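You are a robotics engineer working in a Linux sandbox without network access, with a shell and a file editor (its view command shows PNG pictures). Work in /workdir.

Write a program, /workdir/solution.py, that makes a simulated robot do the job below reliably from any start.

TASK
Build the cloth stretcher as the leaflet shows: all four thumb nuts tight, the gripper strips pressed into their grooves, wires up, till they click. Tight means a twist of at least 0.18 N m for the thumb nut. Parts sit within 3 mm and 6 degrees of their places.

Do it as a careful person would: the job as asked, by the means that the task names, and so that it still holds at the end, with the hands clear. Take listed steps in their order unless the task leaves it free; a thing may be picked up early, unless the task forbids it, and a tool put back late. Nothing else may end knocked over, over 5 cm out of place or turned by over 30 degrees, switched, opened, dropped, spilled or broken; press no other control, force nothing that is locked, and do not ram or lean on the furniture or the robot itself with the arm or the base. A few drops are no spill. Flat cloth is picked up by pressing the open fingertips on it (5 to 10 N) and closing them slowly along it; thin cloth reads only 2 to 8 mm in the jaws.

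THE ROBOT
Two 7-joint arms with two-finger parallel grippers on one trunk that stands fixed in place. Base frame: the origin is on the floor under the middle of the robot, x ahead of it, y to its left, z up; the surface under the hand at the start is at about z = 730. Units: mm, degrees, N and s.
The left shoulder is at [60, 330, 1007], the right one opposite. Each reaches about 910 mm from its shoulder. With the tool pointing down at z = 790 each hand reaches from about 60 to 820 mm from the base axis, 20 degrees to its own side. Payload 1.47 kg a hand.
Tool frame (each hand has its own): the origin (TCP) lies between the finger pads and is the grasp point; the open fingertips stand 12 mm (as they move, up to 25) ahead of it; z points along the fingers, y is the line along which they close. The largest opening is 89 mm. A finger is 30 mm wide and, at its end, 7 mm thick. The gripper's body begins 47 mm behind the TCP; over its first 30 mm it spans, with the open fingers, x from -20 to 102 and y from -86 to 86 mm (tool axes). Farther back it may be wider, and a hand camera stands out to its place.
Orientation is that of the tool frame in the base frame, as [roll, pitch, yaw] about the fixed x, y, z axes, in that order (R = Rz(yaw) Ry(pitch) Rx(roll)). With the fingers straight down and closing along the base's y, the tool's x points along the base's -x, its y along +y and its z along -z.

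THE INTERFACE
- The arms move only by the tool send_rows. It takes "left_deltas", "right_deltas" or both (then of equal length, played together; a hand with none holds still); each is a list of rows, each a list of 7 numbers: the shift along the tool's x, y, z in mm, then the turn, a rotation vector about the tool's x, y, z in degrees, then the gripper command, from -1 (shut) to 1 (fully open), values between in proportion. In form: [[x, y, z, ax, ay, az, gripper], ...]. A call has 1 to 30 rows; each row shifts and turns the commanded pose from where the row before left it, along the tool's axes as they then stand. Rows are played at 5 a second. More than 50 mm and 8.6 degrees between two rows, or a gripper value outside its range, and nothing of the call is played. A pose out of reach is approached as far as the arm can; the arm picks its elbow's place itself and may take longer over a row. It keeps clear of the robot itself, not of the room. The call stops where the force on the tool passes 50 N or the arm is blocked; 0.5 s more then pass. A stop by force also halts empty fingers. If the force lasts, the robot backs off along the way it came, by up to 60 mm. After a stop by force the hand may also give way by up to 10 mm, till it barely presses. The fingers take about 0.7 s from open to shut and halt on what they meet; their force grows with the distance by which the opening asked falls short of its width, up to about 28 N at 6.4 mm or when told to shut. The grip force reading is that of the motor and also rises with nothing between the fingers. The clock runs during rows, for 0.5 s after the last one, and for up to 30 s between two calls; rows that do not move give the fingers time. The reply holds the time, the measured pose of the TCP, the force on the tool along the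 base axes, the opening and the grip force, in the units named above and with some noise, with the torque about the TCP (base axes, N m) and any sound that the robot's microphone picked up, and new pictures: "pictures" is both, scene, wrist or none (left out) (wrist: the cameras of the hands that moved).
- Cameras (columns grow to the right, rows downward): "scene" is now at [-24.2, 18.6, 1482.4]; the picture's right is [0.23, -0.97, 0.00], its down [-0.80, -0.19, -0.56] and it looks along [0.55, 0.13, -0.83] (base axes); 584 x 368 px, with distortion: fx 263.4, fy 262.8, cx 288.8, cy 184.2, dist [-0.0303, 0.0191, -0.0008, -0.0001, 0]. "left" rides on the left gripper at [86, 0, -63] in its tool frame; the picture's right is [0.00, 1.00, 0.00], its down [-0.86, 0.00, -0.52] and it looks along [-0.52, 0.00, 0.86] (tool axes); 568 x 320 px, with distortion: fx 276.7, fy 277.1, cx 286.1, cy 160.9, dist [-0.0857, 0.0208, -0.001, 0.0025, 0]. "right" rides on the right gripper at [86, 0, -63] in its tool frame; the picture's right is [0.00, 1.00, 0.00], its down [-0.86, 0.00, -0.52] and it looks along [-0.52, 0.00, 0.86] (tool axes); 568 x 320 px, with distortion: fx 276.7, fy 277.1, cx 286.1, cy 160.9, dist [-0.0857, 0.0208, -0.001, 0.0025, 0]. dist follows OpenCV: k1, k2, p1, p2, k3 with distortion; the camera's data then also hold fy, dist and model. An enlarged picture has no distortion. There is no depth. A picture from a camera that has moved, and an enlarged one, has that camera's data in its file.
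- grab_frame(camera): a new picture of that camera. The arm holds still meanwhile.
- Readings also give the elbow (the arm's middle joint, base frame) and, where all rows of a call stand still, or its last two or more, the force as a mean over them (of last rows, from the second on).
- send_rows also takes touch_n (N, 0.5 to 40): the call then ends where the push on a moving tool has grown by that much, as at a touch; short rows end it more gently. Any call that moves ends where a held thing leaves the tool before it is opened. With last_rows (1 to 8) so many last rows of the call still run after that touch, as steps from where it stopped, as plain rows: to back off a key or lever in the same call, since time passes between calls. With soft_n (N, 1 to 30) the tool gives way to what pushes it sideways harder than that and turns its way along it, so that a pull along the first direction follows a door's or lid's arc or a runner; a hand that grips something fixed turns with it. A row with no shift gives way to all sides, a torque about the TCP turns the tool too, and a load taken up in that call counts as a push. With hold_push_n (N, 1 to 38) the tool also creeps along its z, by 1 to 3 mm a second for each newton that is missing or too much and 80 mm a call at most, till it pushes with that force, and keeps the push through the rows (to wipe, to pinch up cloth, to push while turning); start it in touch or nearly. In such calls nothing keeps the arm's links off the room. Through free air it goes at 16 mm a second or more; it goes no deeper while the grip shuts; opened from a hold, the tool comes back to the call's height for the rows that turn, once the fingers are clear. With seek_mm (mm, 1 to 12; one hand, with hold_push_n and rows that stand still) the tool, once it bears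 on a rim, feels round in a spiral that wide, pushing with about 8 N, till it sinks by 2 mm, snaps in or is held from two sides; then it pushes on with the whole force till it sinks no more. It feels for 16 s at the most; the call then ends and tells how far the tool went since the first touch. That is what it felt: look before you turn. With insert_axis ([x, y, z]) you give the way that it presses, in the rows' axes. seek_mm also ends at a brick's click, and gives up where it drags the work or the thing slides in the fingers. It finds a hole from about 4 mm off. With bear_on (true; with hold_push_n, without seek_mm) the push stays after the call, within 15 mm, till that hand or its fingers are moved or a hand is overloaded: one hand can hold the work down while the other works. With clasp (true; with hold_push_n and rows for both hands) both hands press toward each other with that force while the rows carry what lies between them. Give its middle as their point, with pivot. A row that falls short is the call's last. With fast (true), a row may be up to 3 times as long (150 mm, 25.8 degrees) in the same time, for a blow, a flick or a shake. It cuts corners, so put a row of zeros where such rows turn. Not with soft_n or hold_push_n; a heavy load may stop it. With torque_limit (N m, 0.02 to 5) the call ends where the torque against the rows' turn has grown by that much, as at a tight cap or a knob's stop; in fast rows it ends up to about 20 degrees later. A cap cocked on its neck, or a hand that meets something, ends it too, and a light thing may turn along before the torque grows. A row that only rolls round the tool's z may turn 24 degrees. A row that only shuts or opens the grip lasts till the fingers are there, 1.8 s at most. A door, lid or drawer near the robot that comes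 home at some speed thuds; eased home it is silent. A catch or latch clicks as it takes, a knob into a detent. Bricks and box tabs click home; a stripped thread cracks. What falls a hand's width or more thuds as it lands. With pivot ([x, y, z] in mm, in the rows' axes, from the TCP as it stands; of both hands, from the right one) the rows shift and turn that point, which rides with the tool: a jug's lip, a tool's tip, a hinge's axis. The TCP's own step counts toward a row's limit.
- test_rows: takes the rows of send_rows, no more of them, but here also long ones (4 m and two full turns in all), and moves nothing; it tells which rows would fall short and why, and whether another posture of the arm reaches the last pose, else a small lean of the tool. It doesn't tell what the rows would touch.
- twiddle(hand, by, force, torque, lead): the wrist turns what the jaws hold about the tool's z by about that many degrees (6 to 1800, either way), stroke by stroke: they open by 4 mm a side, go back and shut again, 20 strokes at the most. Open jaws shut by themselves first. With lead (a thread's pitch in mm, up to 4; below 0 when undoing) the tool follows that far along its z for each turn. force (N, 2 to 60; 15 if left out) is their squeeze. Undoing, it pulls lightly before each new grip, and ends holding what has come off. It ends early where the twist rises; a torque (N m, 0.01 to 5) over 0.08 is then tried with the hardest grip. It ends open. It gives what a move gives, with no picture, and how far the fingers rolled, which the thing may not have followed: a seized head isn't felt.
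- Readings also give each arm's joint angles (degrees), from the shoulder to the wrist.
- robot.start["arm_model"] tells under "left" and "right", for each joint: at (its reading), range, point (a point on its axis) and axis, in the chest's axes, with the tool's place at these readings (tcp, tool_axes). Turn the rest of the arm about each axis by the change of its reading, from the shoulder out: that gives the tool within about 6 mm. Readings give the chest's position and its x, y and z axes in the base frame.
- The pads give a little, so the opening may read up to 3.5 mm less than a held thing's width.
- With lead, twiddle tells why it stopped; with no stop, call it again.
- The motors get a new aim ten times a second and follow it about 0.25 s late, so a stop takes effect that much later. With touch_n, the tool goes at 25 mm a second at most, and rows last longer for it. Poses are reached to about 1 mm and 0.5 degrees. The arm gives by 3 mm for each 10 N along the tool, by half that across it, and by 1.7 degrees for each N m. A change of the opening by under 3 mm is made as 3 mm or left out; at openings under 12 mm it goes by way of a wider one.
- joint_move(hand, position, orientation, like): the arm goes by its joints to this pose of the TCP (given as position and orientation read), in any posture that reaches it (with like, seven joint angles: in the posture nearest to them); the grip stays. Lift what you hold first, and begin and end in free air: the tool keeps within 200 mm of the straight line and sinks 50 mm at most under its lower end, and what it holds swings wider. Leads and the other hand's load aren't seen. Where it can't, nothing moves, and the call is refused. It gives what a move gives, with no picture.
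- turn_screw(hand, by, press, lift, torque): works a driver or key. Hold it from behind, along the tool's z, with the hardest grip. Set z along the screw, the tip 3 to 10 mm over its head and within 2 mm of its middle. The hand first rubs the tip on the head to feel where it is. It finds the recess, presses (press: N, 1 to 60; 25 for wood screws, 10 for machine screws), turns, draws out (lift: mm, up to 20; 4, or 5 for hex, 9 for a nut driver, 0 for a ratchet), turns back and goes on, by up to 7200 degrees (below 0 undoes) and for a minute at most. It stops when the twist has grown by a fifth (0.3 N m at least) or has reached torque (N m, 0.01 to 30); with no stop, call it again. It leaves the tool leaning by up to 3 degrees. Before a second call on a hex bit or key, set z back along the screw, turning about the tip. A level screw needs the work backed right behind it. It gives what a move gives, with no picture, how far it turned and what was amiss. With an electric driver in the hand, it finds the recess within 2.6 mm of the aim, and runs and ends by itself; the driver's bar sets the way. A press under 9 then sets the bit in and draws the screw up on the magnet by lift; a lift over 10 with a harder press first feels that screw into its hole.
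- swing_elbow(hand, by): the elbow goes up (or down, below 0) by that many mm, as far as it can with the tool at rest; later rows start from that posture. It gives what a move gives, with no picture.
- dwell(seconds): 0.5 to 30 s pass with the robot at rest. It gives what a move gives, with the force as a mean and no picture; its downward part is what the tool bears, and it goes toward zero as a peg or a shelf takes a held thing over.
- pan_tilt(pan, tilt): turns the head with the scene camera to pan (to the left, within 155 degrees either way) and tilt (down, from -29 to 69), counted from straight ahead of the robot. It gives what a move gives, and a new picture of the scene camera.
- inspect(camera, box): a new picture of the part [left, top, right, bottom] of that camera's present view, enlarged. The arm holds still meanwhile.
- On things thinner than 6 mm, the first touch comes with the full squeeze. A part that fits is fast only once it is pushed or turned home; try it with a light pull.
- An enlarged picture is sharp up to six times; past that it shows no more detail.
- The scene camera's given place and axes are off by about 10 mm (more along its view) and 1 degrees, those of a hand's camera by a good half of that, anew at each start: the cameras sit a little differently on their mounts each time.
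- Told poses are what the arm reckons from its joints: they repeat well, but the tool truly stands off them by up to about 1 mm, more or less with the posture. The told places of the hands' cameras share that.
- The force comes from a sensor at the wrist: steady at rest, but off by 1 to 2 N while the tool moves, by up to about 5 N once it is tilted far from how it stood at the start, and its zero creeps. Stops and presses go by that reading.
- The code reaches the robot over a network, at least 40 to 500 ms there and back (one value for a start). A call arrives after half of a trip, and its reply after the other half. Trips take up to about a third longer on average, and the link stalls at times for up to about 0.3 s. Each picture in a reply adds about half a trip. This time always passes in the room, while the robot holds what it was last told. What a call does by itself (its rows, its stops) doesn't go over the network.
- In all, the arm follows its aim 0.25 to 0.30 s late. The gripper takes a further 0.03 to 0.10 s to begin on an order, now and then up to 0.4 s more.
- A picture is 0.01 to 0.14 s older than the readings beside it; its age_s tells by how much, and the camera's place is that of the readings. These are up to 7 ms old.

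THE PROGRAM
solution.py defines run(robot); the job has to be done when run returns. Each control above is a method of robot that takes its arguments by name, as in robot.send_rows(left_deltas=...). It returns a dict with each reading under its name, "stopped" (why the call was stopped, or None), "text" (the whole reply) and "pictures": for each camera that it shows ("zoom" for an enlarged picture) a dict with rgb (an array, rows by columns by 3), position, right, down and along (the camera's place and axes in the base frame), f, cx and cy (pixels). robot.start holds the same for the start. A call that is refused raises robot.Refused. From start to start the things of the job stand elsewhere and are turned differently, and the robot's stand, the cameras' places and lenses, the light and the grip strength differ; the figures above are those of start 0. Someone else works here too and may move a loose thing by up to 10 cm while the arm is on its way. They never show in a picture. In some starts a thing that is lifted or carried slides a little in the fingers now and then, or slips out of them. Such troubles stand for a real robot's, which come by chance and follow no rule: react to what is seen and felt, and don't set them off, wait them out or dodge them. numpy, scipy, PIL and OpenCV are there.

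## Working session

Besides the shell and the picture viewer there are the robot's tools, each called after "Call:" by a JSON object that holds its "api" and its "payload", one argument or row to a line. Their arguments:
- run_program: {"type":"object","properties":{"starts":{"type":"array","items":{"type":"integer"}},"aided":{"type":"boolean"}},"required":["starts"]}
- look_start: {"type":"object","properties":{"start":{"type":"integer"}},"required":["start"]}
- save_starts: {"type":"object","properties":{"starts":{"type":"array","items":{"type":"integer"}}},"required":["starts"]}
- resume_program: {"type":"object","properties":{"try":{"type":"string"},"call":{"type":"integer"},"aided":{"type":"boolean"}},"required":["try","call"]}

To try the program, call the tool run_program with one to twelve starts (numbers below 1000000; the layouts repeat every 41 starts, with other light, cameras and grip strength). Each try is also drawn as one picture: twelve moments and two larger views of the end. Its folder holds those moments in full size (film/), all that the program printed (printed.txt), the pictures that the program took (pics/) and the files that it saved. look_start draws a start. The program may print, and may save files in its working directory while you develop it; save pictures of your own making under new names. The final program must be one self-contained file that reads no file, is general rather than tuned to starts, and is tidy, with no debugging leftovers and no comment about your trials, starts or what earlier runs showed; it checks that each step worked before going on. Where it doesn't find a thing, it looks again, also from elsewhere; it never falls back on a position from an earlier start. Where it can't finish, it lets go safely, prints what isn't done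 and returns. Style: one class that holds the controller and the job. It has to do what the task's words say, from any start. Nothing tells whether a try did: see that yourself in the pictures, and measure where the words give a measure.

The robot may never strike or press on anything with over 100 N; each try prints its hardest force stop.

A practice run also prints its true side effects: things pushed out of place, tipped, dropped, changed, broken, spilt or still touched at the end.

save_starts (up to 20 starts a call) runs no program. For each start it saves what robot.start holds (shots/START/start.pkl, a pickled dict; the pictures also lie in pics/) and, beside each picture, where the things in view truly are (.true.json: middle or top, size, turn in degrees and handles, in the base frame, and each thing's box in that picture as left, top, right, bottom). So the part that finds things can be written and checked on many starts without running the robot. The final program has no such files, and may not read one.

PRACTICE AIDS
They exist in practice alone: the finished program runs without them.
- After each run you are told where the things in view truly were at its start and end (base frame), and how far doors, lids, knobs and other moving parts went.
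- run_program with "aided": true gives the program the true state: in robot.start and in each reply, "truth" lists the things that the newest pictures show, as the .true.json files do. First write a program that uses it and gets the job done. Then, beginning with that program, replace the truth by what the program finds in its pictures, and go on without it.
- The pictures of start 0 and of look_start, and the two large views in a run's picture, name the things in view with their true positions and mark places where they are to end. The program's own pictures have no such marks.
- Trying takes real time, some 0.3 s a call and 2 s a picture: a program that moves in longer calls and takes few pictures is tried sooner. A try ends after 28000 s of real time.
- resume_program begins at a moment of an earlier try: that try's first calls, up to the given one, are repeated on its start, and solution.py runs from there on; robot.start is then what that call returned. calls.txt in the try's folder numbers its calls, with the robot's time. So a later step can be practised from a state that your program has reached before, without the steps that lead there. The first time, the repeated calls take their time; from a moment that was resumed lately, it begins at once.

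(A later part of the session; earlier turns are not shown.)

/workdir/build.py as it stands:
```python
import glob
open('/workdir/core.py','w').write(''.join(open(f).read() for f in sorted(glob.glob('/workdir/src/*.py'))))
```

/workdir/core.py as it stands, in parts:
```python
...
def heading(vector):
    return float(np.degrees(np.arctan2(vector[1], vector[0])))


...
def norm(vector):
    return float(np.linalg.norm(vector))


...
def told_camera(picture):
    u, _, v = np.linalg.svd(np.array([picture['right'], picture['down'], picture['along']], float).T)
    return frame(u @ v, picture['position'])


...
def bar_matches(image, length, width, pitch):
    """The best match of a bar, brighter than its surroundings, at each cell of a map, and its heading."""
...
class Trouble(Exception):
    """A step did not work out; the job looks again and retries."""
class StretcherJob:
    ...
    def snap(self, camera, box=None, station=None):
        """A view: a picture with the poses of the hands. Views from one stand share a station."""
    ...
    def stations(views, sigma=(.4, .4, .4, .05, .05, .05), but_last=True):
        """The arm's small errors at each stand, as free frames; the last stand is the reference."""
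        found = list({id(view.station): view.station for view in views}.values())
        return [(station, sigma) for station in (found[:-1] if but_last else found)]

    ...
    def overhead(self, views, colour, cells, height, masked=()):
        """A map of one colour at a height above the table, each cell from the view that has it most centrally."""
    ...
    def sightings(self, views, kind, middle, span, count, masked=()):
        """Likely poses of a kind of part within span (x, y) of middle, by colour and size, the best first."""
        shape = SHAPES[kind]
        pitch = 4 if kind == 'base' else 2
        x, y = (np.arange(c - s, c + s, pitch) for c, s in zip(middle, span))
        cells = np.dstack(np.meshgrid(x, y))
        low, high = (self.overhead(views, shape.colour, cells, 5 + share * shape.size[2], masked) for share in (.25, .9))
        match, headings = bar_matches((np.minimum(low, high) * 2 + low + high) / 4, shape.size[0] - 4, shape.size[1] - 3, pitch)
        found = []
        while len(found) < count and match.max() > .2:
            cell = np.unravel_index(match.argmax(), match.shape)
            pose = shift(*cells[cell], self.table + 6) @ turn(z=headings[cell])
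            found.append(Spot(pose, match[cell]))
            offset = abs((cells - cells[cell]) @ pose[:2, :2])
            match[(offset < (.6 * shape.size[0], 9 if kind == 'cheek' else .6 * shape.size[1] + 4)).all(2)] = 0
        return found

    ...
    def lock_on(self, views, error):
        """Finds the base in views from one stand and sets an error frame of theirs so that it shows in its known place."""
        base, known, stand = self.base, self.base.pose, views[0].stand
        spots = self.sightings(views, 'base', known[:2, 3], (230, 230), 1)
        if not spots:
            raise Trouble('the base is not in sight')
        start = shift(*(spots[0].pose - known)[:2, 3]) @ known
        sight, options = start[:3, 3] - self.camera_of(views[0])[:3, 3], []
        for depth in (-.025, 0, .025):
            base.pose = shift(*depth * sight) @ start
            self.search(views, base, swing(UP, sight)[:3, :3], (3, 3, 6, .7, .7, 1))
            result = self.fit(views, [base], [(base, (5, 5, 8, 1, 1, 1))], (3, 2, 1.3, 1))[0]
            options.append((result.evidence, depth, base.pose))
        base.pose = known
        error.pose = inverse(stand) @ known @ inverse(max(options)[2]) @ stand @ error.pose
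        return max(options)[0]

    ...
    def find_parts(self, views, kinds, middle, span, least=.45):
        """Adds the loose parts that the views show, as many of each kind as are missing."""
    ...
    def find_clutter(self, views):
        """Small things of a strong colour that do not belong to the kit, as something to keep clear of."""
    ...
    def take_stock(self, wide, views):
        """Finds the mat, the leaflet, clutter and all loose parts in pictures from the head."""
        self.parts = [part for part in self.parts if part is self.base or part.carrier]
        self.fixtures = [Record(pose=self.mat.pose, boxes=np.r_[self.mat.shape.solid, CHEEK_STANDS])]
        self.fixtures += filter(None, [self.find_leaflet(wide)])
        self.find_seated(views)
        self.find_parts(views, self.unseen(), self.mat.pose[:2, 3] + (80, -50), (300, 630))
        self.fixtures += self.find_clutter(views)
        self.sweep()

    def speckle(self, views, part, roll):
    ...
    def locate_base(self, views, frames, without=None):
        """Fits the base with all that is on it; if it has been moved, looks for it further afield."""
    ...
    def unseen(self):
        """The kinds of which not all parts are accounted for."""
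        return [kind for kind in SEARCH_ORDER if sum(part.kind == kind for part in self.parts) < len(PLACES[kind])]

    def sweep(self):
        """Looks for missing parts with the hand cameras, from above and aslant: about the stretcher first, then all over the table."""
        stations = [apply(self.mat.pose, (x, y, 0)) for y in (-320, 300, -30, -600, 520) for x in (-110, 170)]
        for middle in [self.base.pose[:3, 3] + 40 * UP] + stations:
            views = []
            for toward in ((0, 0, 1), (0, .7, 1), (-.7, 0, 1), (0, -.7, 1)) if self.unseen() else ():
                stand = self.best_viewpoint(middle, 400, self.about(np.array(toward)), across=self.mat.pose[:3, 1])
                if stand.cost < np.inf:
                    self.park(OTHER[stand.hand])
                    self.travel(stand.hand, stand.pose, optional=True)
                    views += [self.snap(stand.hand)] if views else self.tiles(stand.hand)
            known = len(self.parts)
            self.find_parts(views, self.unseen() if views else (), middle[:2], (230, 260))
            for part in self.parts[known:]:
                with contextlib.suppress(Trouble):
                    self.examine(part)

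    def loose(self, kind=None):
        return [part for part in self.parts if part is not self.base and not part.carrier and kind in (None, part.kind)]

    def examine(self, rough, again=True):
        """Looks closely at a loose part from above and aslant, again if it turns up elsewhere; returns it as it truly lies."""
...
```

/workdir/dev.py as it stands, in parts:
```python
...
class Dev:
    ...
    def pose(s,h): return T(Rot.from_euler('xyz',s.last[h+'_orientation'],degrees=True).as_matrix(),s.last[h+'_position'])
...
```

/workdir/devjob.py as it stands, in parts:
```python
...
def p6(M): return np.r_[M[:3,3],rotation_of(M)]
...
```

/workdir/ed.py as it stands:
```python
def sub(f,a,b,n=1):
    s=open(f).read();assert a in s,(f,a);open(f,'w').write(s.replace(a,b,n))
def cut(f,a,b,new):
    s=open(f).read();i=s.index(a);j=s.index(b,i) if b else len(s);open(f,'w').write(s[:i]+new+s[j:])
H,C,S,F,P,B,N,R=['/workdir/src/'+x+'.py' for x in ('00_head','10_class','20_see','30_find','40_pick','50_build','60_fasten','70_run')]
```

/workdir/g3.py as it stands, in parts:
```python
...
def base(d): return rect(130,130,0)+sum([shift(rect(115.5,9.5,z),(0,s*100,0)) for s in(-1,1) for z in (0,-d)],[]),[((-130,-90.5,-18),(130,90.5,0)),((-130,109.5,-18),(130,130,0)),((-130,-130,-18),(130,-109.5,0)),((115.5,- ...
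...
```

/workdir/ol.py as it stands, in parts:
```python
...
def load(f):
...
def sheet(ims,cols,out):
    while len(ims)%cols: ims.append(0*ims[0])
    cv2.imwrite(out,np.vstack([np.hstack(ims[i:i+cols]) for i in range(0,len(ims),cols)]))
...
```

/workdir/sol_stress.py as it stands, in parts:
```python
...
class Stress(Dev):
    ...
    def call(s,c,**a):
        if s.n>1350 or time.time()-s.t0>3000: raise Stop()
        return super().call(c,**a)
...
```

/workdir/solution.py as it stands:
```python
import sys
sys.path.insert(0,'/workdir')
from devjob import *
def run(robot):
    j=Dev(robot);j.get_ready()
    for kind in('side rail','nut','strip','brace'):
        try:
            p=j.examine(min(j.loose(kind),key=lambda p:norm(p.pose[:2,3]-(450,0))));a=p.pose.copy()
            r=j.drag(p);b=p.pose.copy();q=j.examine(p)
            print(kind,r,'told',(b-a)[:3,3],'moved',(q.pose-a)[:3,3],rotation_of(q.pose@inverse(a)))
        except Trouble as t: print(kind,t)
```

View /tmp/a.png

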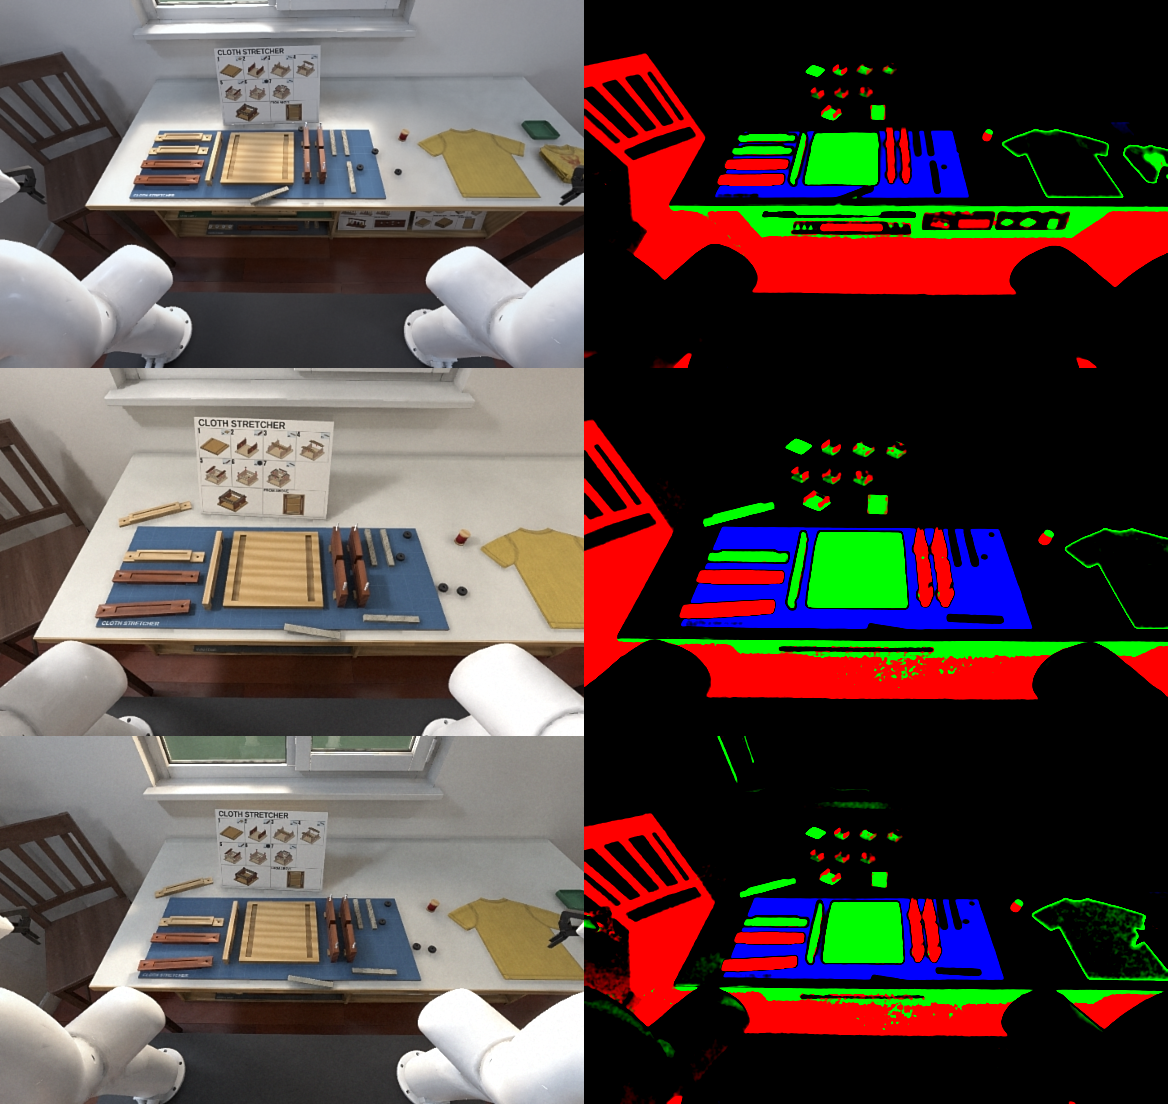

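```bash
cd /workdir && cat > t31.py <<'E'
from ol import *
import json
def pic(f):
    d=json.load(open(f[:-4]+'.json'));d['rgb']=cv2.imread(f)[...,::-1].copy();return d
ims=[]
for d in ('runs/032_start54','runs/032_start55','runs/028_start14','runs/027_start1'):
    j,V=load(sorted(glob.glob(d+'/st/*stock.pkl'))[0]);w=V[0];j.white={};print(d,p6(j.mount['scene'].pose),j.table,w.picture['f']);j.table=730.;j.mount['scene'].pose=np.eye(4)
    w.picture=pic(d+'/pics/010_scene.png');w.stand=told_camera(w.picture);w.cache={}
    x,y=(np.arange(c-s,c+s,4) for c,s in zip(j.base.pose[:2,3],(260,260)));cells=np.dstack(np.meshgrid(x,y))
    low,high=(j.overhead([w],'pale',cells,5+s*18) for s in(.25,.9))
    m,h=bar_matches((np.minimum(low,high)*2+low+high)/4,256,257,4);print(m.max(),h.ravel()[m.argmax()])
    im=np.uint8(255*np.dstack([low,high,m.clip(0,1)]));cv2.rectangle(im,(33,33),(97,97),(0,0,255),1)
    ims.append(cv2.resize(im,None,fx=3,fy=3,interpolation=0))
sheet(ims,4,'/tmp/a.png')
E
python3 t31.py
```

```text
runs/032_start54 [-9.09  4.78 -1.33 -1.35 -0.99  0.36] 730.4652840493046 259.5
0.48921663 4.0
runs/032_start55 [-1.64  1.28 30.17  0.37  0.05 -0.47] 730.412753264449 306.4
0.49348748 100.0
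runs/028_start14 [-0.16  2.71  8.05 -0.03 -0.53 -0.14] 730.2474979751909 253.4
0.6233831 0.0
runs/027_start1 [-5.9   0.55  5.71  0.93 -0.99  0.19] 729.7679081250873 278.1
0.82893026 0.0
```

View /tmp/a.png

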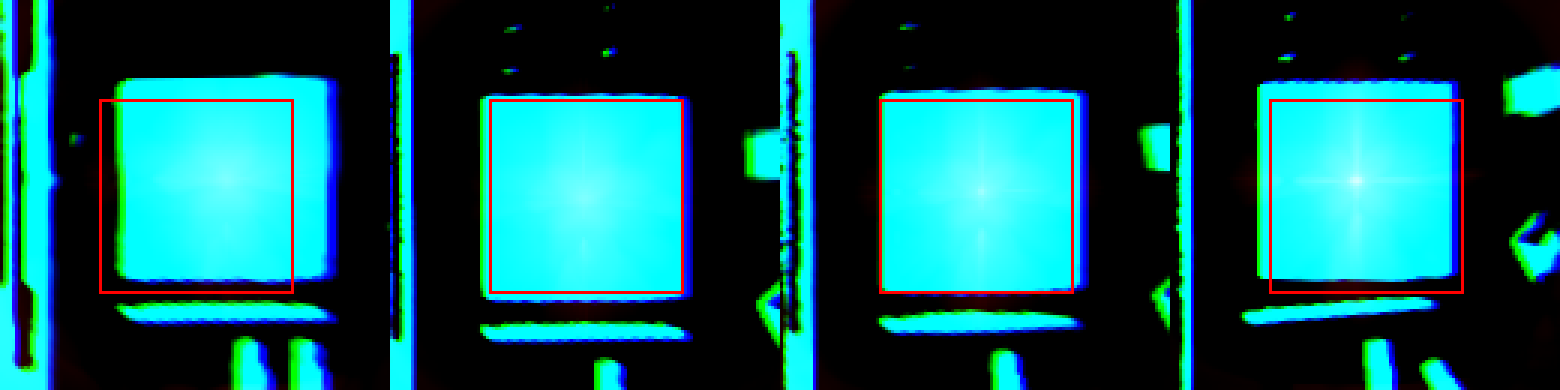

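```bash
cd /workdir && cat > e15.py <<'E'
from ed import *
sub(F,"""        match, headings = bar_matches((np.minimum(low, high) * 2 + low + high) / 4, shape.size[0] - 4, shape.size[1] - 3, pitch)
""","""        image, scales = (np.minimum(low, high) * 2 + low + high) / 4, (.95, 1, 1.05, 1.1) if kind == 'base' else (1,)
        match, headings = max((bar_matches(image, *scale * shape.size[:2] - (4, 3), pitch) for scale in scales), key=lambda maps: maps[0].max())
""")
sub(F,"""            raise Trouble('the base is not in sight')
        base = self.base =""","""            raise Trouble('the base is not in sight')
        if pan:
            self.call('pan_tilt', pan=heading(spots[0].pose[:3, 3]), tilt=52)
            self.snap('scene')
        base = self.base =""")
sub(F,"""        self.find_parts(views, self.unseen(), self.mat.pose[:2, 3] + (80, -50), (300, 630))
        self.fixtures += self.find_clutter(views)
        self.sweep()
""","""        region = self.mat.pose[:2, 3] + (80, -50), (300, 630)
        self.find_parts(views, self.unseen(), *region)
        self.fixtures += self.find_clutter(views)
        if self.unseen():
            self.verify([part for part in self.loose() if part.score < .8])
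            self.find_parts(views, self.unseen(), *region)
            self.sweep()
""")
sub(F,"""            for part in self.parts[known:]:
                with contextlib.suppress(Trouble):
                    self.examine(part)
""","""            self.verify(self.parts[known:])

    def verify(self, parts):
        for part in parts:
            with contextlib.suppress(Trouble):
                self.examine(part)
""")
sub(F,"""            known = len(self.parts)
""","""            known = len(self.parts)
            if views and norm((middle - self.base.pose[:3, 3])[:2]) < 1:
                self.locate_base(views, [(self.base, (2, 2, .5, .1, .1, .5)), *self.stations(views)])
""")
E
python3 e15.py && python3 build.py && python3 t30.py | cut -c1-90 | awk '{printf "%s %s %s %s; ", $1,$3,$4,$5}'; cp sol_stress.py solution.py; cat sd.py
```

```text
027_start0 [(0.92, [2.0, -5.0]),; 027_start1 [(0.95, [-12.0, -22.0]),; 027_start11 [(0.92, [-7.0, 11.0]),; 027_start12 [(0.89, [5.0, -15.0]),; 027_start5 [(0.9, [-14.0, -8.0]),; 027_start7 [(0.93, [5.0, -12.0])]; 027_start8 [(0.95, [9.0, 23.0])]; 027_start9 [(0.89, [20.0, -3.0])]; 028_start10 [(0.93, [-4.0, -19.0]),; 028_start13 [(0.88, [5.0, 14.0]),; 028_start14 [(0.9, [7.0, -6.0]),; 028_start15 [(0.95, [-12.0, -12.0]),; 028_start16 [(0.91, [-2.0, 17.0])]; 028_start18 [(0.93, [1.0, 31.0])]; 028_start19 [(0.9, [-2.0, 27.0]),; 028_start3 [(0.9, [14.0, -2.0]),; 028_start6 [(0.89, [19.0, 13.0])]; 032_start41 [(0.92, [1.0, 3.0]),; 032_start42 [(0.9, [13.0, -1.0])]; 032_start46 [(0.88, [9.0, 20.0]),; 032_start49 [(0.92, [12.0, -5.0])]; 032_start51 [(0.89, [16.0, -9.0]),; 032_start54 [(0.88, [41.0, -22.0]),; 032_start55 [(0.92, [0.0, 1.0]),; 032_start56 [(0.91, [-4.0, 28.0]),; 032_start58 [(0.9, [6.0, -10.0]),; 032_start60 [(0.89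, [1.0, -16.0]),; """events after drops"""
import sys,re,glob
for d in sorted(glob.glob(f'runs/{sys.argv[1]}_start*'),key=lambda d:int(d.split('start')[1])):
    out=[];on=False
    for l in open(d+'/log.txt'):
        w=l.split();n=w[0] if w else ''
        if len(w)<3: continue
        k=w[2]
        if k=='DROP' or 'slipped' in l: on=True;out.append(f"\n  {n} "+' '.join(w[2:]).replace('at [ ','[').replace('at [','['))
        elif not on: 
            if k=='TROUBLE': out.append(f"\n  {n} T:"+' '.join(w[3:9]))
            continue
        elif k=='SWEEP': out.append(f'{n}SW')
        elif k=='swept': out.append('f' if 'kind' in l else '.')
        elif k=='identify':
            m=re.search(r'pose=\[(.*?)\] tint=([\d.]+)\} \{share=([\d.]+).*tilt ([\d.]+)',l);p=[float(x) for x in m[1].split()]
            out.append(f"{n}id({p[0]:.0f},{p[1]:.0f},{p[2]:.0f} t{float(m[4]):.0f} c{m[2][1:]} s{m[3][1:]})")
        elif k in('DRAG','ROLL','take','STOPPED','END'): out.append(k)
        elif k=='aside': out.append('a'+w[3][0])
        elif k=='TROUBLE' and 'purpose' not in l: out.append("T:"+'_'.join(w[3:10]))
        elif k=='confirm': out.append('OK');on=False
        elif 'force on the tool passed' in l: out.append('FORCE')
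    print(d[5:],'\n'.join(x[:int(sys.argv[2])] for x in ' '.join(out).split('\n')))
```

Call:
{"api": "run_program", "payload": {
  "starts": [41,42,46,49,51,54,55,56,58,60]
}}

```text
start 41: the program ran to its end; ended at 1572 s after 747 calls; force stops 0; side effects: none; picture: runs/034_start41/film.png
truly, at the start (base frame, mm): side cheek middle [552.0, -38.0, 788.0], turned 0.0 degrees; side cheek middle [552.0, -92.0, 788.0], turned 0.0 degrees; brace middle [552.0, 311.0, 756.0], turned 0.0 degrees; cross rail middle [672.0, 468.0, 747.0], turned -90.0 degrees; cross rail middle [597.0, 468.0, 747.0], turned -90.0 degrees; side rail middle [522.0, 468.0, 747.0], turned -90.0 degrees; side rail middle [408.0, 487.0, 747.0], turned 84.0 degrees; thumb nut middle [667.0, -357.0, 737.0], turned 74.0 degrees; thumb nut middle [451.0, -151.0, 745.0], turned 92.0 degrees; thumb nut middle [762.0, -257.0, 737.0], turned -173.0 degrees; thumb nut middle [704.0, -299.0, 745.0], turned -172.0 degrees; gripper strip middle [640.0, -148.0, 746.0], turned 0.0 degrees; gripper strip middle [640.0, -198.0, 746.0], turned 0.0 degrees; gripper strip middle [401.0, -320.0, 745.0], turned -113.0 degrees; gripper strip middle [408.0, -152.0, 746.0], turned -93.0 degrees; stretcher base middle [562.0, 140.0, 747.0], turned -90.0 degrees
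truly, at the end (base frame, mm): side cheek middle [563.0, 240.0, 796.0], turned 0.0 degrees; side cheek middle [563.0, 40.0, 796.0], turned 0.0 degrees; brace middle [563.0, 140.0, 775.0], turned -90.0 degrees; cross rail middle [463.0, 139.0, 825.0], turned 90.0 degrees; cross rail middle [663.0, 140.0, 825.0], turned -90.0 degrees; side rail middle [564.0, 240.0, 825.0], turned 0.0 degrees; side rail middle [563.0, 39.0, 825.0], turned 0.0 degrees; thumb nut middle [463.0, 240.0, 841.0], turned -165.0 degrees; thumb nut middle [546.0, -40.0, 750.0], turned 168.0 degrees; thumb nut middle [663.0, 240.0, 841.0], turned 171.0 degrees; thumb nut middle [463.0, 40.0, 841.0], turned -156.0 degrees; gripper strip middle [640.0, -148.0, 746.0], turned 0.0 degrees; gripper strip middle [640.0, -198.0, 746.0], turned 0.0 degrees; gripper strip middle [401.0, -321.0, 745.0], turned -114.0 degrees; gripper strip middle [408.0, -152.0, 746.0], turned -93.0 degrees; yellow t-shirt middle [565.0, -710.0, 732.0], its own corners (two of the hem, then the upper outer ends) [[383.0, -845.0, 732.0], [383.0, -576.0, 735.0], [653.0, -501.0, 733.0], [653.0, -919.0, 733.0]], the middle of its top edge [726.0, -710.0, 732.0], 100% lying open
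Stopped: the fingers did not close well on the nut.
Not done: 1 x nut, 4 x strip.

start 42: the program ran to its end; ended at 1550 s after 774 calls; force stops 0; side effects: none; picture: runs/034_start42/film.png
truly, at the start (base frame, mm): side cheek middle [452.0, -238.0, 788.0], turned 0.0 degrees; side cheek middle [452.0, -292.0, 788.0], turned 0.0 degrees; brace middle [431.0, 111.0, 756.0], turned -4.0 degrees; cross rail middle [620.0, 286.0, 747.0], turned -117.0 degrees; cross rail middle [497.0, 268.0, 747.0], turned -90.0 degrees; side rail middle [422.0, 268.0, 747.0], turned -90.0 degrees; side rail middle [347.0, 268.0, 747.0], turned -90.0 degrees; thumb nut middle [279.0, -164.0, 745.0], turned 41.0 degrees; thumb nut middle [285.0, -413.0, 745.0], turned -169.0 degrees; thumb nut middle [285.0, -272.0, 745.0], turned 180.0 degrees; thumb nut middle [260.0, -331.0, 737.0], turned 75.0 degrees; gripper strip middle [457.0, -353.0, 746.0], turned -2.0 degrees; gripper strip middle [521.0, -391.0, 746.0], turned 2.0 degrees; gripper strip middle [641.0, -540.0, 738.0], turned -139.0 degrees; gripper strip middle [353.0, -551.0, 743.0], turned -75.0 degrees; stretcher base middle [462.0, -60.0, 747.0], turned -90.0 degrees
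truly, at the end (base frame, mm): side cheek middle [460.0, 38.0, 796.0], turned 1.0 degrees; side cheek middle [462.0, -162.0, 796.0], turned 0.0 degrees; brace middle [461.0, -62.0, 775.0], turned -89.0 degrees; cross rail middle [360.0, -63.0, 825.0], turned 91.0 degrees; cross rail middle [562.0, -61.0, 825.0], turned -89.0 degrees; side rail middle [462.0, -162.0, 825.0], turned -179.0 degrees; side rail middle [459.0, 38.0, 825.0], turned -179.0 degrees; thumb nut middle [362.0, -163.0, 841.0], turned 129.0 degrees; thumb nut middle [352.0, 152.0, 745.0], turned -55.0 degrees; thumb nut middle [560.0, 39.0, 841.0], turned -158.0 degrees; thumb nut middle [361.0, 126.0, 750.0], turned 24.0 degrees; gripper strip middle [457.0, -353.0, 746.0], turned -2.0 degrees; gripper strip middle [521.0, -391.0, 746.0], turned 2.0 degrees; gripper strip middle [641.0, -540.0, 738.0], turned -139.0 degrees; gripper strip middle [353.0, -551.0, 743.0], turned -75.0 degrees; thread reel middle [577.0, -640.0, 751.0], turned -90.0 degrees
Stopped: the fingers met something beside the nut.
Not done: 2 x nut, 4 x strip.

start 46: the program ran to its end; ended at 2669 s after 1251 calls; force stops 0; side effects: none; picture: runs/034_start46/film.png
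truly, at the start (base frame, mm): side cheek middle [652.0, -188.0, 788.0], turned 0.0 degrees; side cheek middle [652.0, -242.0, 788.0], turned 0.0 degrees; brace middle [652.0, 161.0, 756.0], turned 0.0 degrees; cross rail middle [870.0, 380.0, 744.0], turned 119.0 degrees; cross rail middle [697.0, 318.0, 747.0], turned -90.0 degrees; side rail middle [622.0, 318.0, 747.0], turned -90.0 degrees; side rail middle [547.0, 318.0, 747.0], turned -90.0 degrees; thumb nut middle [464.0, -234.0, 737.0], turned -110.0 degrees; thumb nut middle [909.0, -274.0, 737.0], turned -38.0 degrees; thumb nut middle [505.0, -456.0, 745.0], turned -122.0 degrees; thumb nut middle [691.0, -513.0, 737.0], turned 112.0 degrees; gripper strip middle [740.0, -298.0, 746.0], turned 0.0 degrees; gripper strip middle [740.0, -348.0, 746.0], turned 0.0 degrees; gripper strip middle [487.0, -338.0, 746.0], turned -96.0 degrees; gripper strip middle [831.0, -489.0, 738.0], turned -178.0 degrees; stretcher base middle [662.0, -10.0, 747.0], turned -90.0 degrees
truly, at the end (base frame, mm): side cheek middle [612.0, -102.0, 796.0], turned 0.0 degrees; side cheek middle [613.0, 98.0, 796.0], turned 0.0 degrees; brace middle [613.0, -2.0, 775.0], turned -90.0 degrees; cross rail middle [713.0, -2.0, 825.0], turned 90.0 degrees; cross rail middle [512.0, -2.0, 825.0], turned 90.0 degrees; side rail middle [612.0, -102.0, 825.0], turned 0.0 degrees; side rail middle [613.0, 99.0, 825.0], turned -180.0 degrees; thumb nut middle [512.0, -101.0, 841.0], turned -112.0 degrees; thumb nut middle [713.0, 98.0, 841.0], turned 121.0 degrees; thumb nut middle [513.0, 99.0, 841.0], turned -95.0 degrees; thumb nut middle [712.0, -102.0, 841.0], turned -153.0 degrees; gripper strip middle [512.0, -2.0, 837.0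], turned 90.0 degrees; gripper strip middle [717.0, -120.0, 764.0], turned 3.0 degrees; gripper strip middle [612.0, -102.0, 837.0], turned 180.0 degrees; gripper strip middle [613.0, 99.0, 837.0], turned -180.0 degrees
Stopped: there is no way to take the strip to its place.
Not done: 1 x strip.

start 49: the program ran to its end; ended at 2277 s after 1158 calls; force stops 0; side effects: none; picture: runs/034_start49/film.png
truly, at the start (base frame, mm): side cheek middle [402.0, -188.0, 788.0], turned 0.0 degrees; side cheek middle [402.0, -242.0, 788.0], turned 0.0 degrees; brace middle [402.0, 161.0, 756.0], turned 0.0 degrees; cross rail middle [598.0, 287.0, 746.0], turned 6.0 degrees; cross rail middle [447.0, 318.0, 747.0], turned -90.0 degrees; side rail middle [372.0, 318.0, 747.0], turned -90.0 degrees; side rail middle [297.0, 318.0, 747.0], turned -90.0 degrees; thumb nut middle [503.0, -467.0, 741.0], turned -167.0 degrees; thumb nut middle [335.0, -376.0, 745.0], turned -118.0 degrees; thumb nut middle [706.0, -322.0, 737.0], turned 2.0 degrees; thumb nut middle [616.0, -306.0, 737.0], turned -135.0 degrees; gripper strip middle [490.0, -298.0, 746.0], turned 0.0 degrees; gripper strip middle [455.0, -345.0, 746.0], turned 168.0 degrees; gripper strip middle [210.0, -221.0, 738.0], turned 88.0 degrees; gripper strip middle [390.0, -482.0, 743.0], turned 157.0 degrees; stretcher base middle [412.0, -10.0, 747.0], turned -90.0 degrees
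truly, at the end (base frame, mm): side cheek middle [418.0, 85.0, 796.0], turned -1.0 degrees; side cheek middle [415.0, -114.0, 796.0], turned 0.0 degrees; brace middle [416.0, -15.0, 775.0], turned -91.0 degrees; cross rail middle [317.0, -14.0, 825.0], turned -91.0 degrees; cross rail middle [517.0, -16.0, 825.0], turned -91.0 degrees; side rail middle [416.0, -115.0, 825.0], turned 179.0 degrees; side rail middle [418.0, 85.0, 825.0], turned 179.0 degrees; thumb nut middle [517.0, 84.0, 841.0], turned 166.0 degrees; thumb nut middle [515.0, -115.0, 841.0], turned -122.0 degrees; thumb nut middle [318.0, 86.0, 841.0], turned 97.0 degrees; thumb nut middle [315.0, -114.0, 841.0], turned -140.0 degrees; gripper strip middle [418.0, 85.0, 837.0], turned -1.0 degrees; gripper strip middle [416.0, -115.0, 837.0], turned 179.0 degrees; gripper strip middle [517.0, -16.0, 837.0], turned 89.0 degrees; gripper strip middle [317.0, -14.0, 837.0], turned 89.0 degrees; thread reel middle [527.0, -590.0, 751.0], turned -90.0 degrees
The stretcher is built.

start 51: the program ran to its end; ended at 2860 s after 1299 calls; force stops 0; side effects: none; picture: runs/034_start51/film.png
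truly, at the start (base frame, mm): side cheek middle [602.0, -138.0, 788.0], turned 0.0 degrees; side cheek middle [602.0, -192.0, 788.0], turned 0.0 degrees; brace middle [602.0, 211.0, 756.0], turned 0.0 degrees; cross rail middle [799.0, 429.0, 745.0], turned -68.0 degrees; cross rail middle [647.0, 368.0, 747.0], turned -90.0 degrees; side rail middle [589.0, 432.0, 747.0], turned 91.0 degrees; side rail middle [460.0, 447.0, 747.0], turned 101.0 degrees; thumb nut middle [542.0, -482.0, 737.0], turned -117.0 degrees; thumb nut middle [804.0, -310.0, 737.0], turned -71.0 degrees; thumb nut middle [633.0, -463.0, 737.0], turned 66.0 degrees; thumb nut middle [755.0, -162.0, 745.0], turned 141.0 degrees; gripper strip middle [716.0, -247.0, 746.0], turned 179.0 degrees; gripper strip middle [690.0, -298.0, 746.0], turned 0.0 degrees; gripper strip middle [514.0, -248.0, 746.0], turned 0.0 degrees; gripper strip middle [514.0, -298.0, 746.0], turned 0.0 degrees; stretcher base middle [612.0, 40.0, 747.0], turned -90.0 degrees
truly, at the end (base frame, mm): side cheek middle [607.0, -68.0, 796.0], turned 1.0 degrees; side cheek middle [604.0, 132.0, 796.0], turned 1.0 degrees; brace middle [606.0, 32.0, 775.0], turned -89.0 degrees; cross rail middle [706.0, 34.0, 825.0], turned -89.0 degrees; cross rail middle [506.0, 32.0, 825.0], turned 91.0 degrees; side rail middle [607.0, -67.0, 825.0], turned 1.0 degrees; side rail middle [605.0, 133.0, 825.0], turned 1.0 degrees; thumb nut middle [507.0, -69.0, 841.0], turned -59.0 degrees; thumb nut middle [704.0, 134.0, 841.0], turned 164.0 degrees; thumb nut middle [707.0, -67.0, 841.0], turned 164.0 degrees; thumb nut middle [504.0, 131.0, 841.0], turned -141.0 degrees; gripper strip middle [605.0, 133.0, 837.0], turned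 -179.0 degrees; gripper strip middle [706.0, 34.0, 837.0], turned 91.0 degrees; gripper strip middle [506.0, 32.0, 837.0], turned 91.0 degrees; gripper strip middle [607.0, -67.0, 837.0], turned 1.0 degrees
The stretcher is built.

start 54: the program ran to its end; ended at 3282 s after 1351 calls; force stops 1, the hardest at 50 N; side effects: none; picture: runs/034_start54/film.png
truly, at the start (base frame, mm): side cheek middle [652.0, -38.0, 788.0], turned 0.0 degrees; side cheek middle [652.0, -92.0, 788.0], turned 0.0 degrees; brace middle [652.0, 311.0, 756.0], turned 0.0 degrees; cross rail middle [772.0, 468.0, 747.0], turned -90.0 degrees; cross rail middle [697.0, 468.0, 747.0], turned -90.0 degrees; side rail middle [622.0, 468.0, 747.0], turned -90.0 degrees; side rail middle [547.0, 468.0, 747.0], turned -90.0 degrees; thumb nut middle [609.0, -237.0, 745.0], turned -142.0 degrees; thumb nut middle [822.0, -22.0, 745.0], turned 12.0 degrees; thumb nut middle [690.0, -308.0, 745.0], turned 157.0 degrees; thumb nut middle [594.0, -377.0, 737.0], turned -135.0 degrees; gripper strip middle [740.0, -148.0, 746.0], turned 0.0 degrees; gripper strip middle [740.0, -198.0, 746.0], turned 0.0 degrees; gripper strip middle [484.0, 93.0, 746.0], turned 114.0 degrees; gripper strip middle [564.0, -198.0, 746.0], turned 0.0 degrees; yellow t-shirt middle [665.0, -710.0, 732.0], its own corners (two of the hem, then the upper outer ends) [[483.0, -845.0, 732.0], [483.0, -576.0, 735.0], [753.0, -501.0, 733.0], [753.0, -919.0, 733.0]], the middle of its top edge [826.0, -710.0, 732.0], 100% lying open
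truly, at the end (base frame, mm): side cheek middle [606.0, 258.0, 796.0], turned -3.0 degrees; side cheek middle [597.0, 58.0, 796.0], turned -3.0 degrees; brace middle [601.0, 158.0, 775.0], turned -92.0 degrees; cross rail middle [701.0, 154.0, 825.0], turned 88.0 degrees; cross rail middle [502.0, 163.0, 825.0], turned -92.0 degrees; side rail middle [605.0, 258.0, 825.0], turned 177.0 degrees; side rail middle [597.0, 58.0, 825.0], turned -3.0 degrees; thumb nut middle [706.0, 253.0, 841.0], turned 103.0 degrees; thumb nut middle [497.0, 63.0, 841.0], turned -11.0 degrees; thumb nut middle [506.0, 262.0, 841.0], turned 143.0 degrees; thumb nut middle [596.0, 113.0, 800.0], turned -173.0 degrees; gripper strip middle [740.0, -148.0, 746.0], turned 0.0 degrees; gripper strip middle [740.0, -198.0, 746.0], turned 0.0 degrees; gripper strip middle [551.0, -283.0, 746.0], turned 0.0 degrees; gripper strip middle [564.0, -198.0, 746.0], turned 0.0 degrees; stretcher leaflet middle [967.0, 112.0, 863.0], turned -88.0 degrees

start 55: the program ran to its end; ended at 2401 s after 1124 calls; force stops 0; side effects: none; picture: runs/034_start55/film.png
truly, at the start (base frame, mm): side cheek middle [502.0, -138.0, 788.0], turned 0.0 degrees; side cheek middle [502.0, -192.0, 788.0], turned 0.0 degrees; brace middle [502.0, 211.0, 756.0], turned 0.0 degrees; cross rail middle [737.0, 448.0, 739.0], turned -68.0 degrees; cross rail middle [547.0, 368.0, 747.0], turned -90.0 degrees; side rail middle [472.0, 368.0, 747.0], turned -90.0 degrees; side rail middle [372.0, 374.0, 747.0], turned -86.0 degrees; thumb nut middle [451.0, -431.0, 737.0], turned 40.0 degrees; thumb nut middle [640.0, -372.0, 745.0], turned -91.0 degrees; thumb nut middle [552.0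, -331.0, 745.0], turned 90.0 degrees; thumb nut middle [440.0, -480.0, 737.0], turned -1.0 degrees; gripper strip middle [590.0, -248.0, 746.0], turned 0.0 degrees; gripper strip middle [590.0, -298.0, 746.0], turned 0.0 degrees; gripper strip middle [352.0, -263.0, 746.0], turned 88.0 degrees; gripper strip middle [319.0, -59.0, 743.0], turned 82.0 degrees; stretcher base middle [512.0, 40.0, 747.0], turned -90.0 degrees
truly, at the end (base frame, mm): side cheek middle [513.0, 139.0, 796.0], turned 0.0 degrees; side cheek middle [513.0, -61.0, 796.0], turned 0.0 degrees; brace middle [513.0, 39.0, 775.0], turned -90.0 degrees; cross rail middle [414.0, 39.0, 825.0], turned 90.0 degrees; cross rail middle [614.0, 39.0, 825.0], turned 90.0 degrees; side rail middle [514.0, -61.0, 825.0], turned -180.0 degrees; side rail middle [514.0, 139.0, 825.0], turned 180.0 degrees; thumb nut middle [613.0, 139.0, 841.0], turned -131.0 degrees; thumb nut middle [613.0, -61.0, 841.0], turned -67.0 degrees; thumb nut middle [413.0, -61.0, 841.0], turned -158.0 degrees; thumb nut middle [413.0, 139.0, 841.0], turned 127.0 degrees; gripper strip middle [514.0, 139.0, 837.0], turned 0.0 degrees; gripper strip middle [614.0, 39.0, 837.0], turned -90.0 degrees; gripper strip middle [414.0, 39.0, 837.0], turned 90.0 degrees; gripper strip middle [514.0, -61.0, 837.0], turned 0.0 degrees; yellow t-shirt middle [515.0, -810.0, 732.0], its own corners (two of the hem, then the upper outer ends) [[333.0, -945.0, 732.0], [333.0, -676.0, 735.0], [603.0, -601.0, 733.0], [603.0, -1019.0, 733.0]], the middle of its top edge [676.0, -810.0, 732.0], 100% lying open
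The stretcher is built.

start 56: the program ran to its end; ended at 2199 s after 922 calls; force stops 0; side effects: gf nut1 on the floor; picture: runs/034_start56/film.png
truly, at the start (base frame, mm): side cheek middle [502.0, -88.0, 788.0], turned 0.0 degrees; side cheek middle [502.0, -142.0, 788.0], turned 0.0 degrees; brace middle [502.0, 261.0, 756.0], turned 0.0 degrees; cross rail middle [688.0, 437.0, 746.0], turned 61.0 degrees; cross rail middle [547.0, 418.0, 747.0], turned -90.0 degrees; side rail middle [472.0, 418.0, 747.0], turned -90.0 degrees; side rail middle [386.0, 445.0, 747.0], turned 86.0 degrees; thumb nut middle [720.0, -274.0, 737.0], turned -38.0 degrees; thumb nut middle [381.0, -290.0, 745.0], turned 63.0 degrees; thumb nut middle [399.0, -369.0, 741.0], turned 28.0 degrees; thumb nut middle [595.0, -348.0, 745.0], turned -10.0 degrees; gripper strip middle [590.0, -198.0, 746.0], turned 0.0 degrees; gripper strip middle [590.0, -248.0, 746.0], turned 0.0 degrees; gripper strip middle [414.0, -198.0, 746.0], turned 0.0 degrees; gripper strip middle [329.0, -20.0, 746.0], turned 110.0 degrees; stretcher base middle [512.0, 90.0, 747.0], turned -90.0 degrees
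truly, at the end (base frame, mm): side cheek middle [506.0, 196.0, 796.0], turned -2.0 degrees; side cheek middle [499.0, -3.0, 796.0], turned -2.0 degrees; brace middle [503.0, 97.0, 775.0], turned -92.0 degrees; cross rail middle [403.0, 101.0, 825.0], turned -92.0 degrees; cross rail middle [603.0, 93.0, 825.0], turned 88.0 degrees; side rail middle [500.0, -3.0, 825.0], turned 178.0 degrees; side rail middle [507.0, 197.0, 825.0], turned -2.0 degrees; thumb nut middle [365.0, 397.0, 7.0], turned -178.0 degrees; thumb nut middle [606.0, 192.0, 841.0], turned -65.0 degrees; thumb nut middle [399.0, 0.0, 841.0], turned -79.0 degrees; thumb nut middle [599.0, -7.0, 841.0], turned 5.0 degrees; gripper strip middle [590.0, -198.0, 746.0], turned 0.0 degrees; gripper strip middle [590.0, -248.0, 746.0], turned 0.0 degrees; gripper strip middle [414.0, -198.0, 746.0], turned 0.0 degrees; gripper strip middle [329.0, -20.0, 746.0], turned 110.0 degrees; yellow t-shirt middle [516.0, -760.0, 732.0], its own corners (two of the hem, then the upper outer ends) [[333.0, -895.0, 732.0], [334.0, -626.0, 735.0], [603.0, -551.0, 733.0], [603.0, -969.0, 733.0]], the middle of its top edge [676.0, -760.0, 732.0], 100% lying open
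Stopped: no nut lies where one was seen.
Not done: 1 x nut, 4 x strip.

start 58: the program ran to its end; ended at 2696 s after 1351 calls; force stops 0; side effects: none; picture: runs/034_start58/film.png
truly, at the start (base frame, mm): side cheek middle [652.0, -138.0, 788.0], turned 0.0 degrees; side cheek middle [652.0, -192.0, 788.0], turned 0.0 degrees; brace middle [652.0, 211.0, 756.0], turned 0.0 degrees; cross rail middle [809.0, 445.0, 747.0], turned -123.0 degrees; cross rail middle [697.0, 368.0, 747.0], turned -90.0 degrees; side rail middle [622.0, 368.0, 747.0], turned -90.0 degrees; side rail middle [547.0, 368.0, 747.0], turned -90.0 degrees; thumb nut middle [770.0, -442.0, 737.0], turned 47.0 degrees; thumb nut middle [776.0, -341.0, 745.0], turned -85.0 degrees; thumb nut middle [706.0, -468.0, 737.0], turned 143.0 degrees; thumb nut middle [478.0, -351.0, 745.0], turned 111.0 degrees; gripper strip middle [740.0, -248.0, 746.0], turned 0.0 degrees; gripper strip middle [659.0, -320.0, 746.0], turned -178.0 degrees; gripper strip middle [805.0, -383.0, 746.0], turned -3.0 degrees; gripper strip middle [613.0, -456.0, 742.0], turned 63.0 degrees; stretcher base middle [662.0, 40.0, 747.0], turned -90.0 degrees
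truly, at the end (base frame, mm): side cheek middle [607.0, -71.0, 796.0], turned 0.0 degrees; side cheek middle [605.0, 129.0, 796.0], turned 1.0 degrees; brace middle [606.0, 29.0, 775.0], turned 91.0 degrees; cross rail middle [762.0, 164.0, 747.0], turned 140.0 degrees; cross rail middle [506.0, 28.0, 825.0], turned -89.0 degrees; side rail middle [622.0, 368.0, 747.0], turned -90.0 degrees; side rail middle [547.0, 368.0, 747.0], turned -90.0 degrees; thumb nut middle [776.0, -341.0, 745.0], turned -85.0 degrees; thumb nut middle [706.0, -468.0, 737.0], turned 143.0 degrees; thumb nut middle [478.0, -351.0, 745.0], turned 111.0 degrees; gripper strip middle [740.0, -248.0, 746.0], turned 0.0 degrees; gripper strip middle [659.0, -320.0, 746.0], turned -178.0 degrees; gripper strip middle [805.0, -383.0, 746.0], turned -3.0 degrees; gripper strip middle [612.0, -456.0, 742.0], turned 63.0 degrees; stretcher base middle [606.0, 29.0, 747.0], turned -90.0 degrees; parts board middle [652.0, 40.0, 740.0], turned -90.0 degrees

start 60: the program ran to its end; ended at 2079 s after 1010 calls; force stops 0; side effects: none; picture: runs/034_start60/film.png
truly, at the start (base frame, mm): side cheek middle [652.0, -188.0, 788.0], turned 0.0 degrees; side cheek middle [652.0, -242.0, 788.0], turned 0.0 degrees; brace middle [652.0, 161.0, 756.0], turned 0.0 degrees; cross rail middle [772.0, 318.0, 747.0], turned -90.0 degrees; cross rail middle [697.0, 318.0, 747.0], turned -90.0 degrees; side rail middle [622.0, 318.0, 747.0], turned -90.0 degrees; side rail middle [547.0, 318.0, 747.0], turned -90.0 degrees; thumb nut middle [610.0, -508.0, 737.0], turned -60.0 degrees; thumb nut middle [598.0, -382.0, 745.0], turned -104.0 degrees; thumb nut middle [807.0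, -405.0, 745.0], turned -45.0 degrees; thumb nut middle [599.0, -450.0, 745.0], turned -38.0 degrees; gripper strip middle [740.0, -298.0, 746.0], turned 0.0 degrees; gripper strip middle [740.0, -348.0, 746.0], turned 0.0 degrees; gripper strip middle [533.0, -294.0, 746.0], turned -165.0 degrees; gripper strip middle [499.0, -445.0, 746.0], turned -88.0 degrees; stretcher base middle [662.0, -10.0, 747.0], turned -90.0 degrees
truly, at the end (base frame, mm): side cheek middle [607.0, -108.0, 796.0], turned 0.0 degrees; side cheek middle [606.0, 92.0, 796.0], turned 0.0 degrees; brace middle [606.0, -8.0, 775.0], turned 90.0 degrees; cross rail middle [706.0, -7.0, 825.0], turned -90.0 degrees; cross rail middle [506.0, -8.0, 825.0], turned 90.0 degrees; side rail middle [606.0, -108.0, 825.0], turned -180.0 degrees; side rail middle [606.0, 92.0, 825.0], turned -180.0 degrees; thumb nut middle [706.0, 92.0, 841.0], turned 80.0 degrees; thumb nut middle [590.0, -217.0, 750.0], turned -2.0 degrees; thumb nut middle [506.0, 92.0, 841.0], turned -91.0 degrees; thumb nut middle [507.0, -108.0, 841.0], turned 7.0 degrees; gripper strip middle [740.0, -298.0, 746.0], turned 0.0 degrees; gripper strip middle [740.0, -348.0, 746.0], turned 0.0 degrees; gripper strip middle [533.0, -294.0, 746.0], turned -165.0 degrees; gripper strip middle [499.0, -445.0, 746.0], turned -88.0 degrees
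Stopped: the fingers did not close well on the nut.
Not done: 1 x nut, 4 x strip.
```

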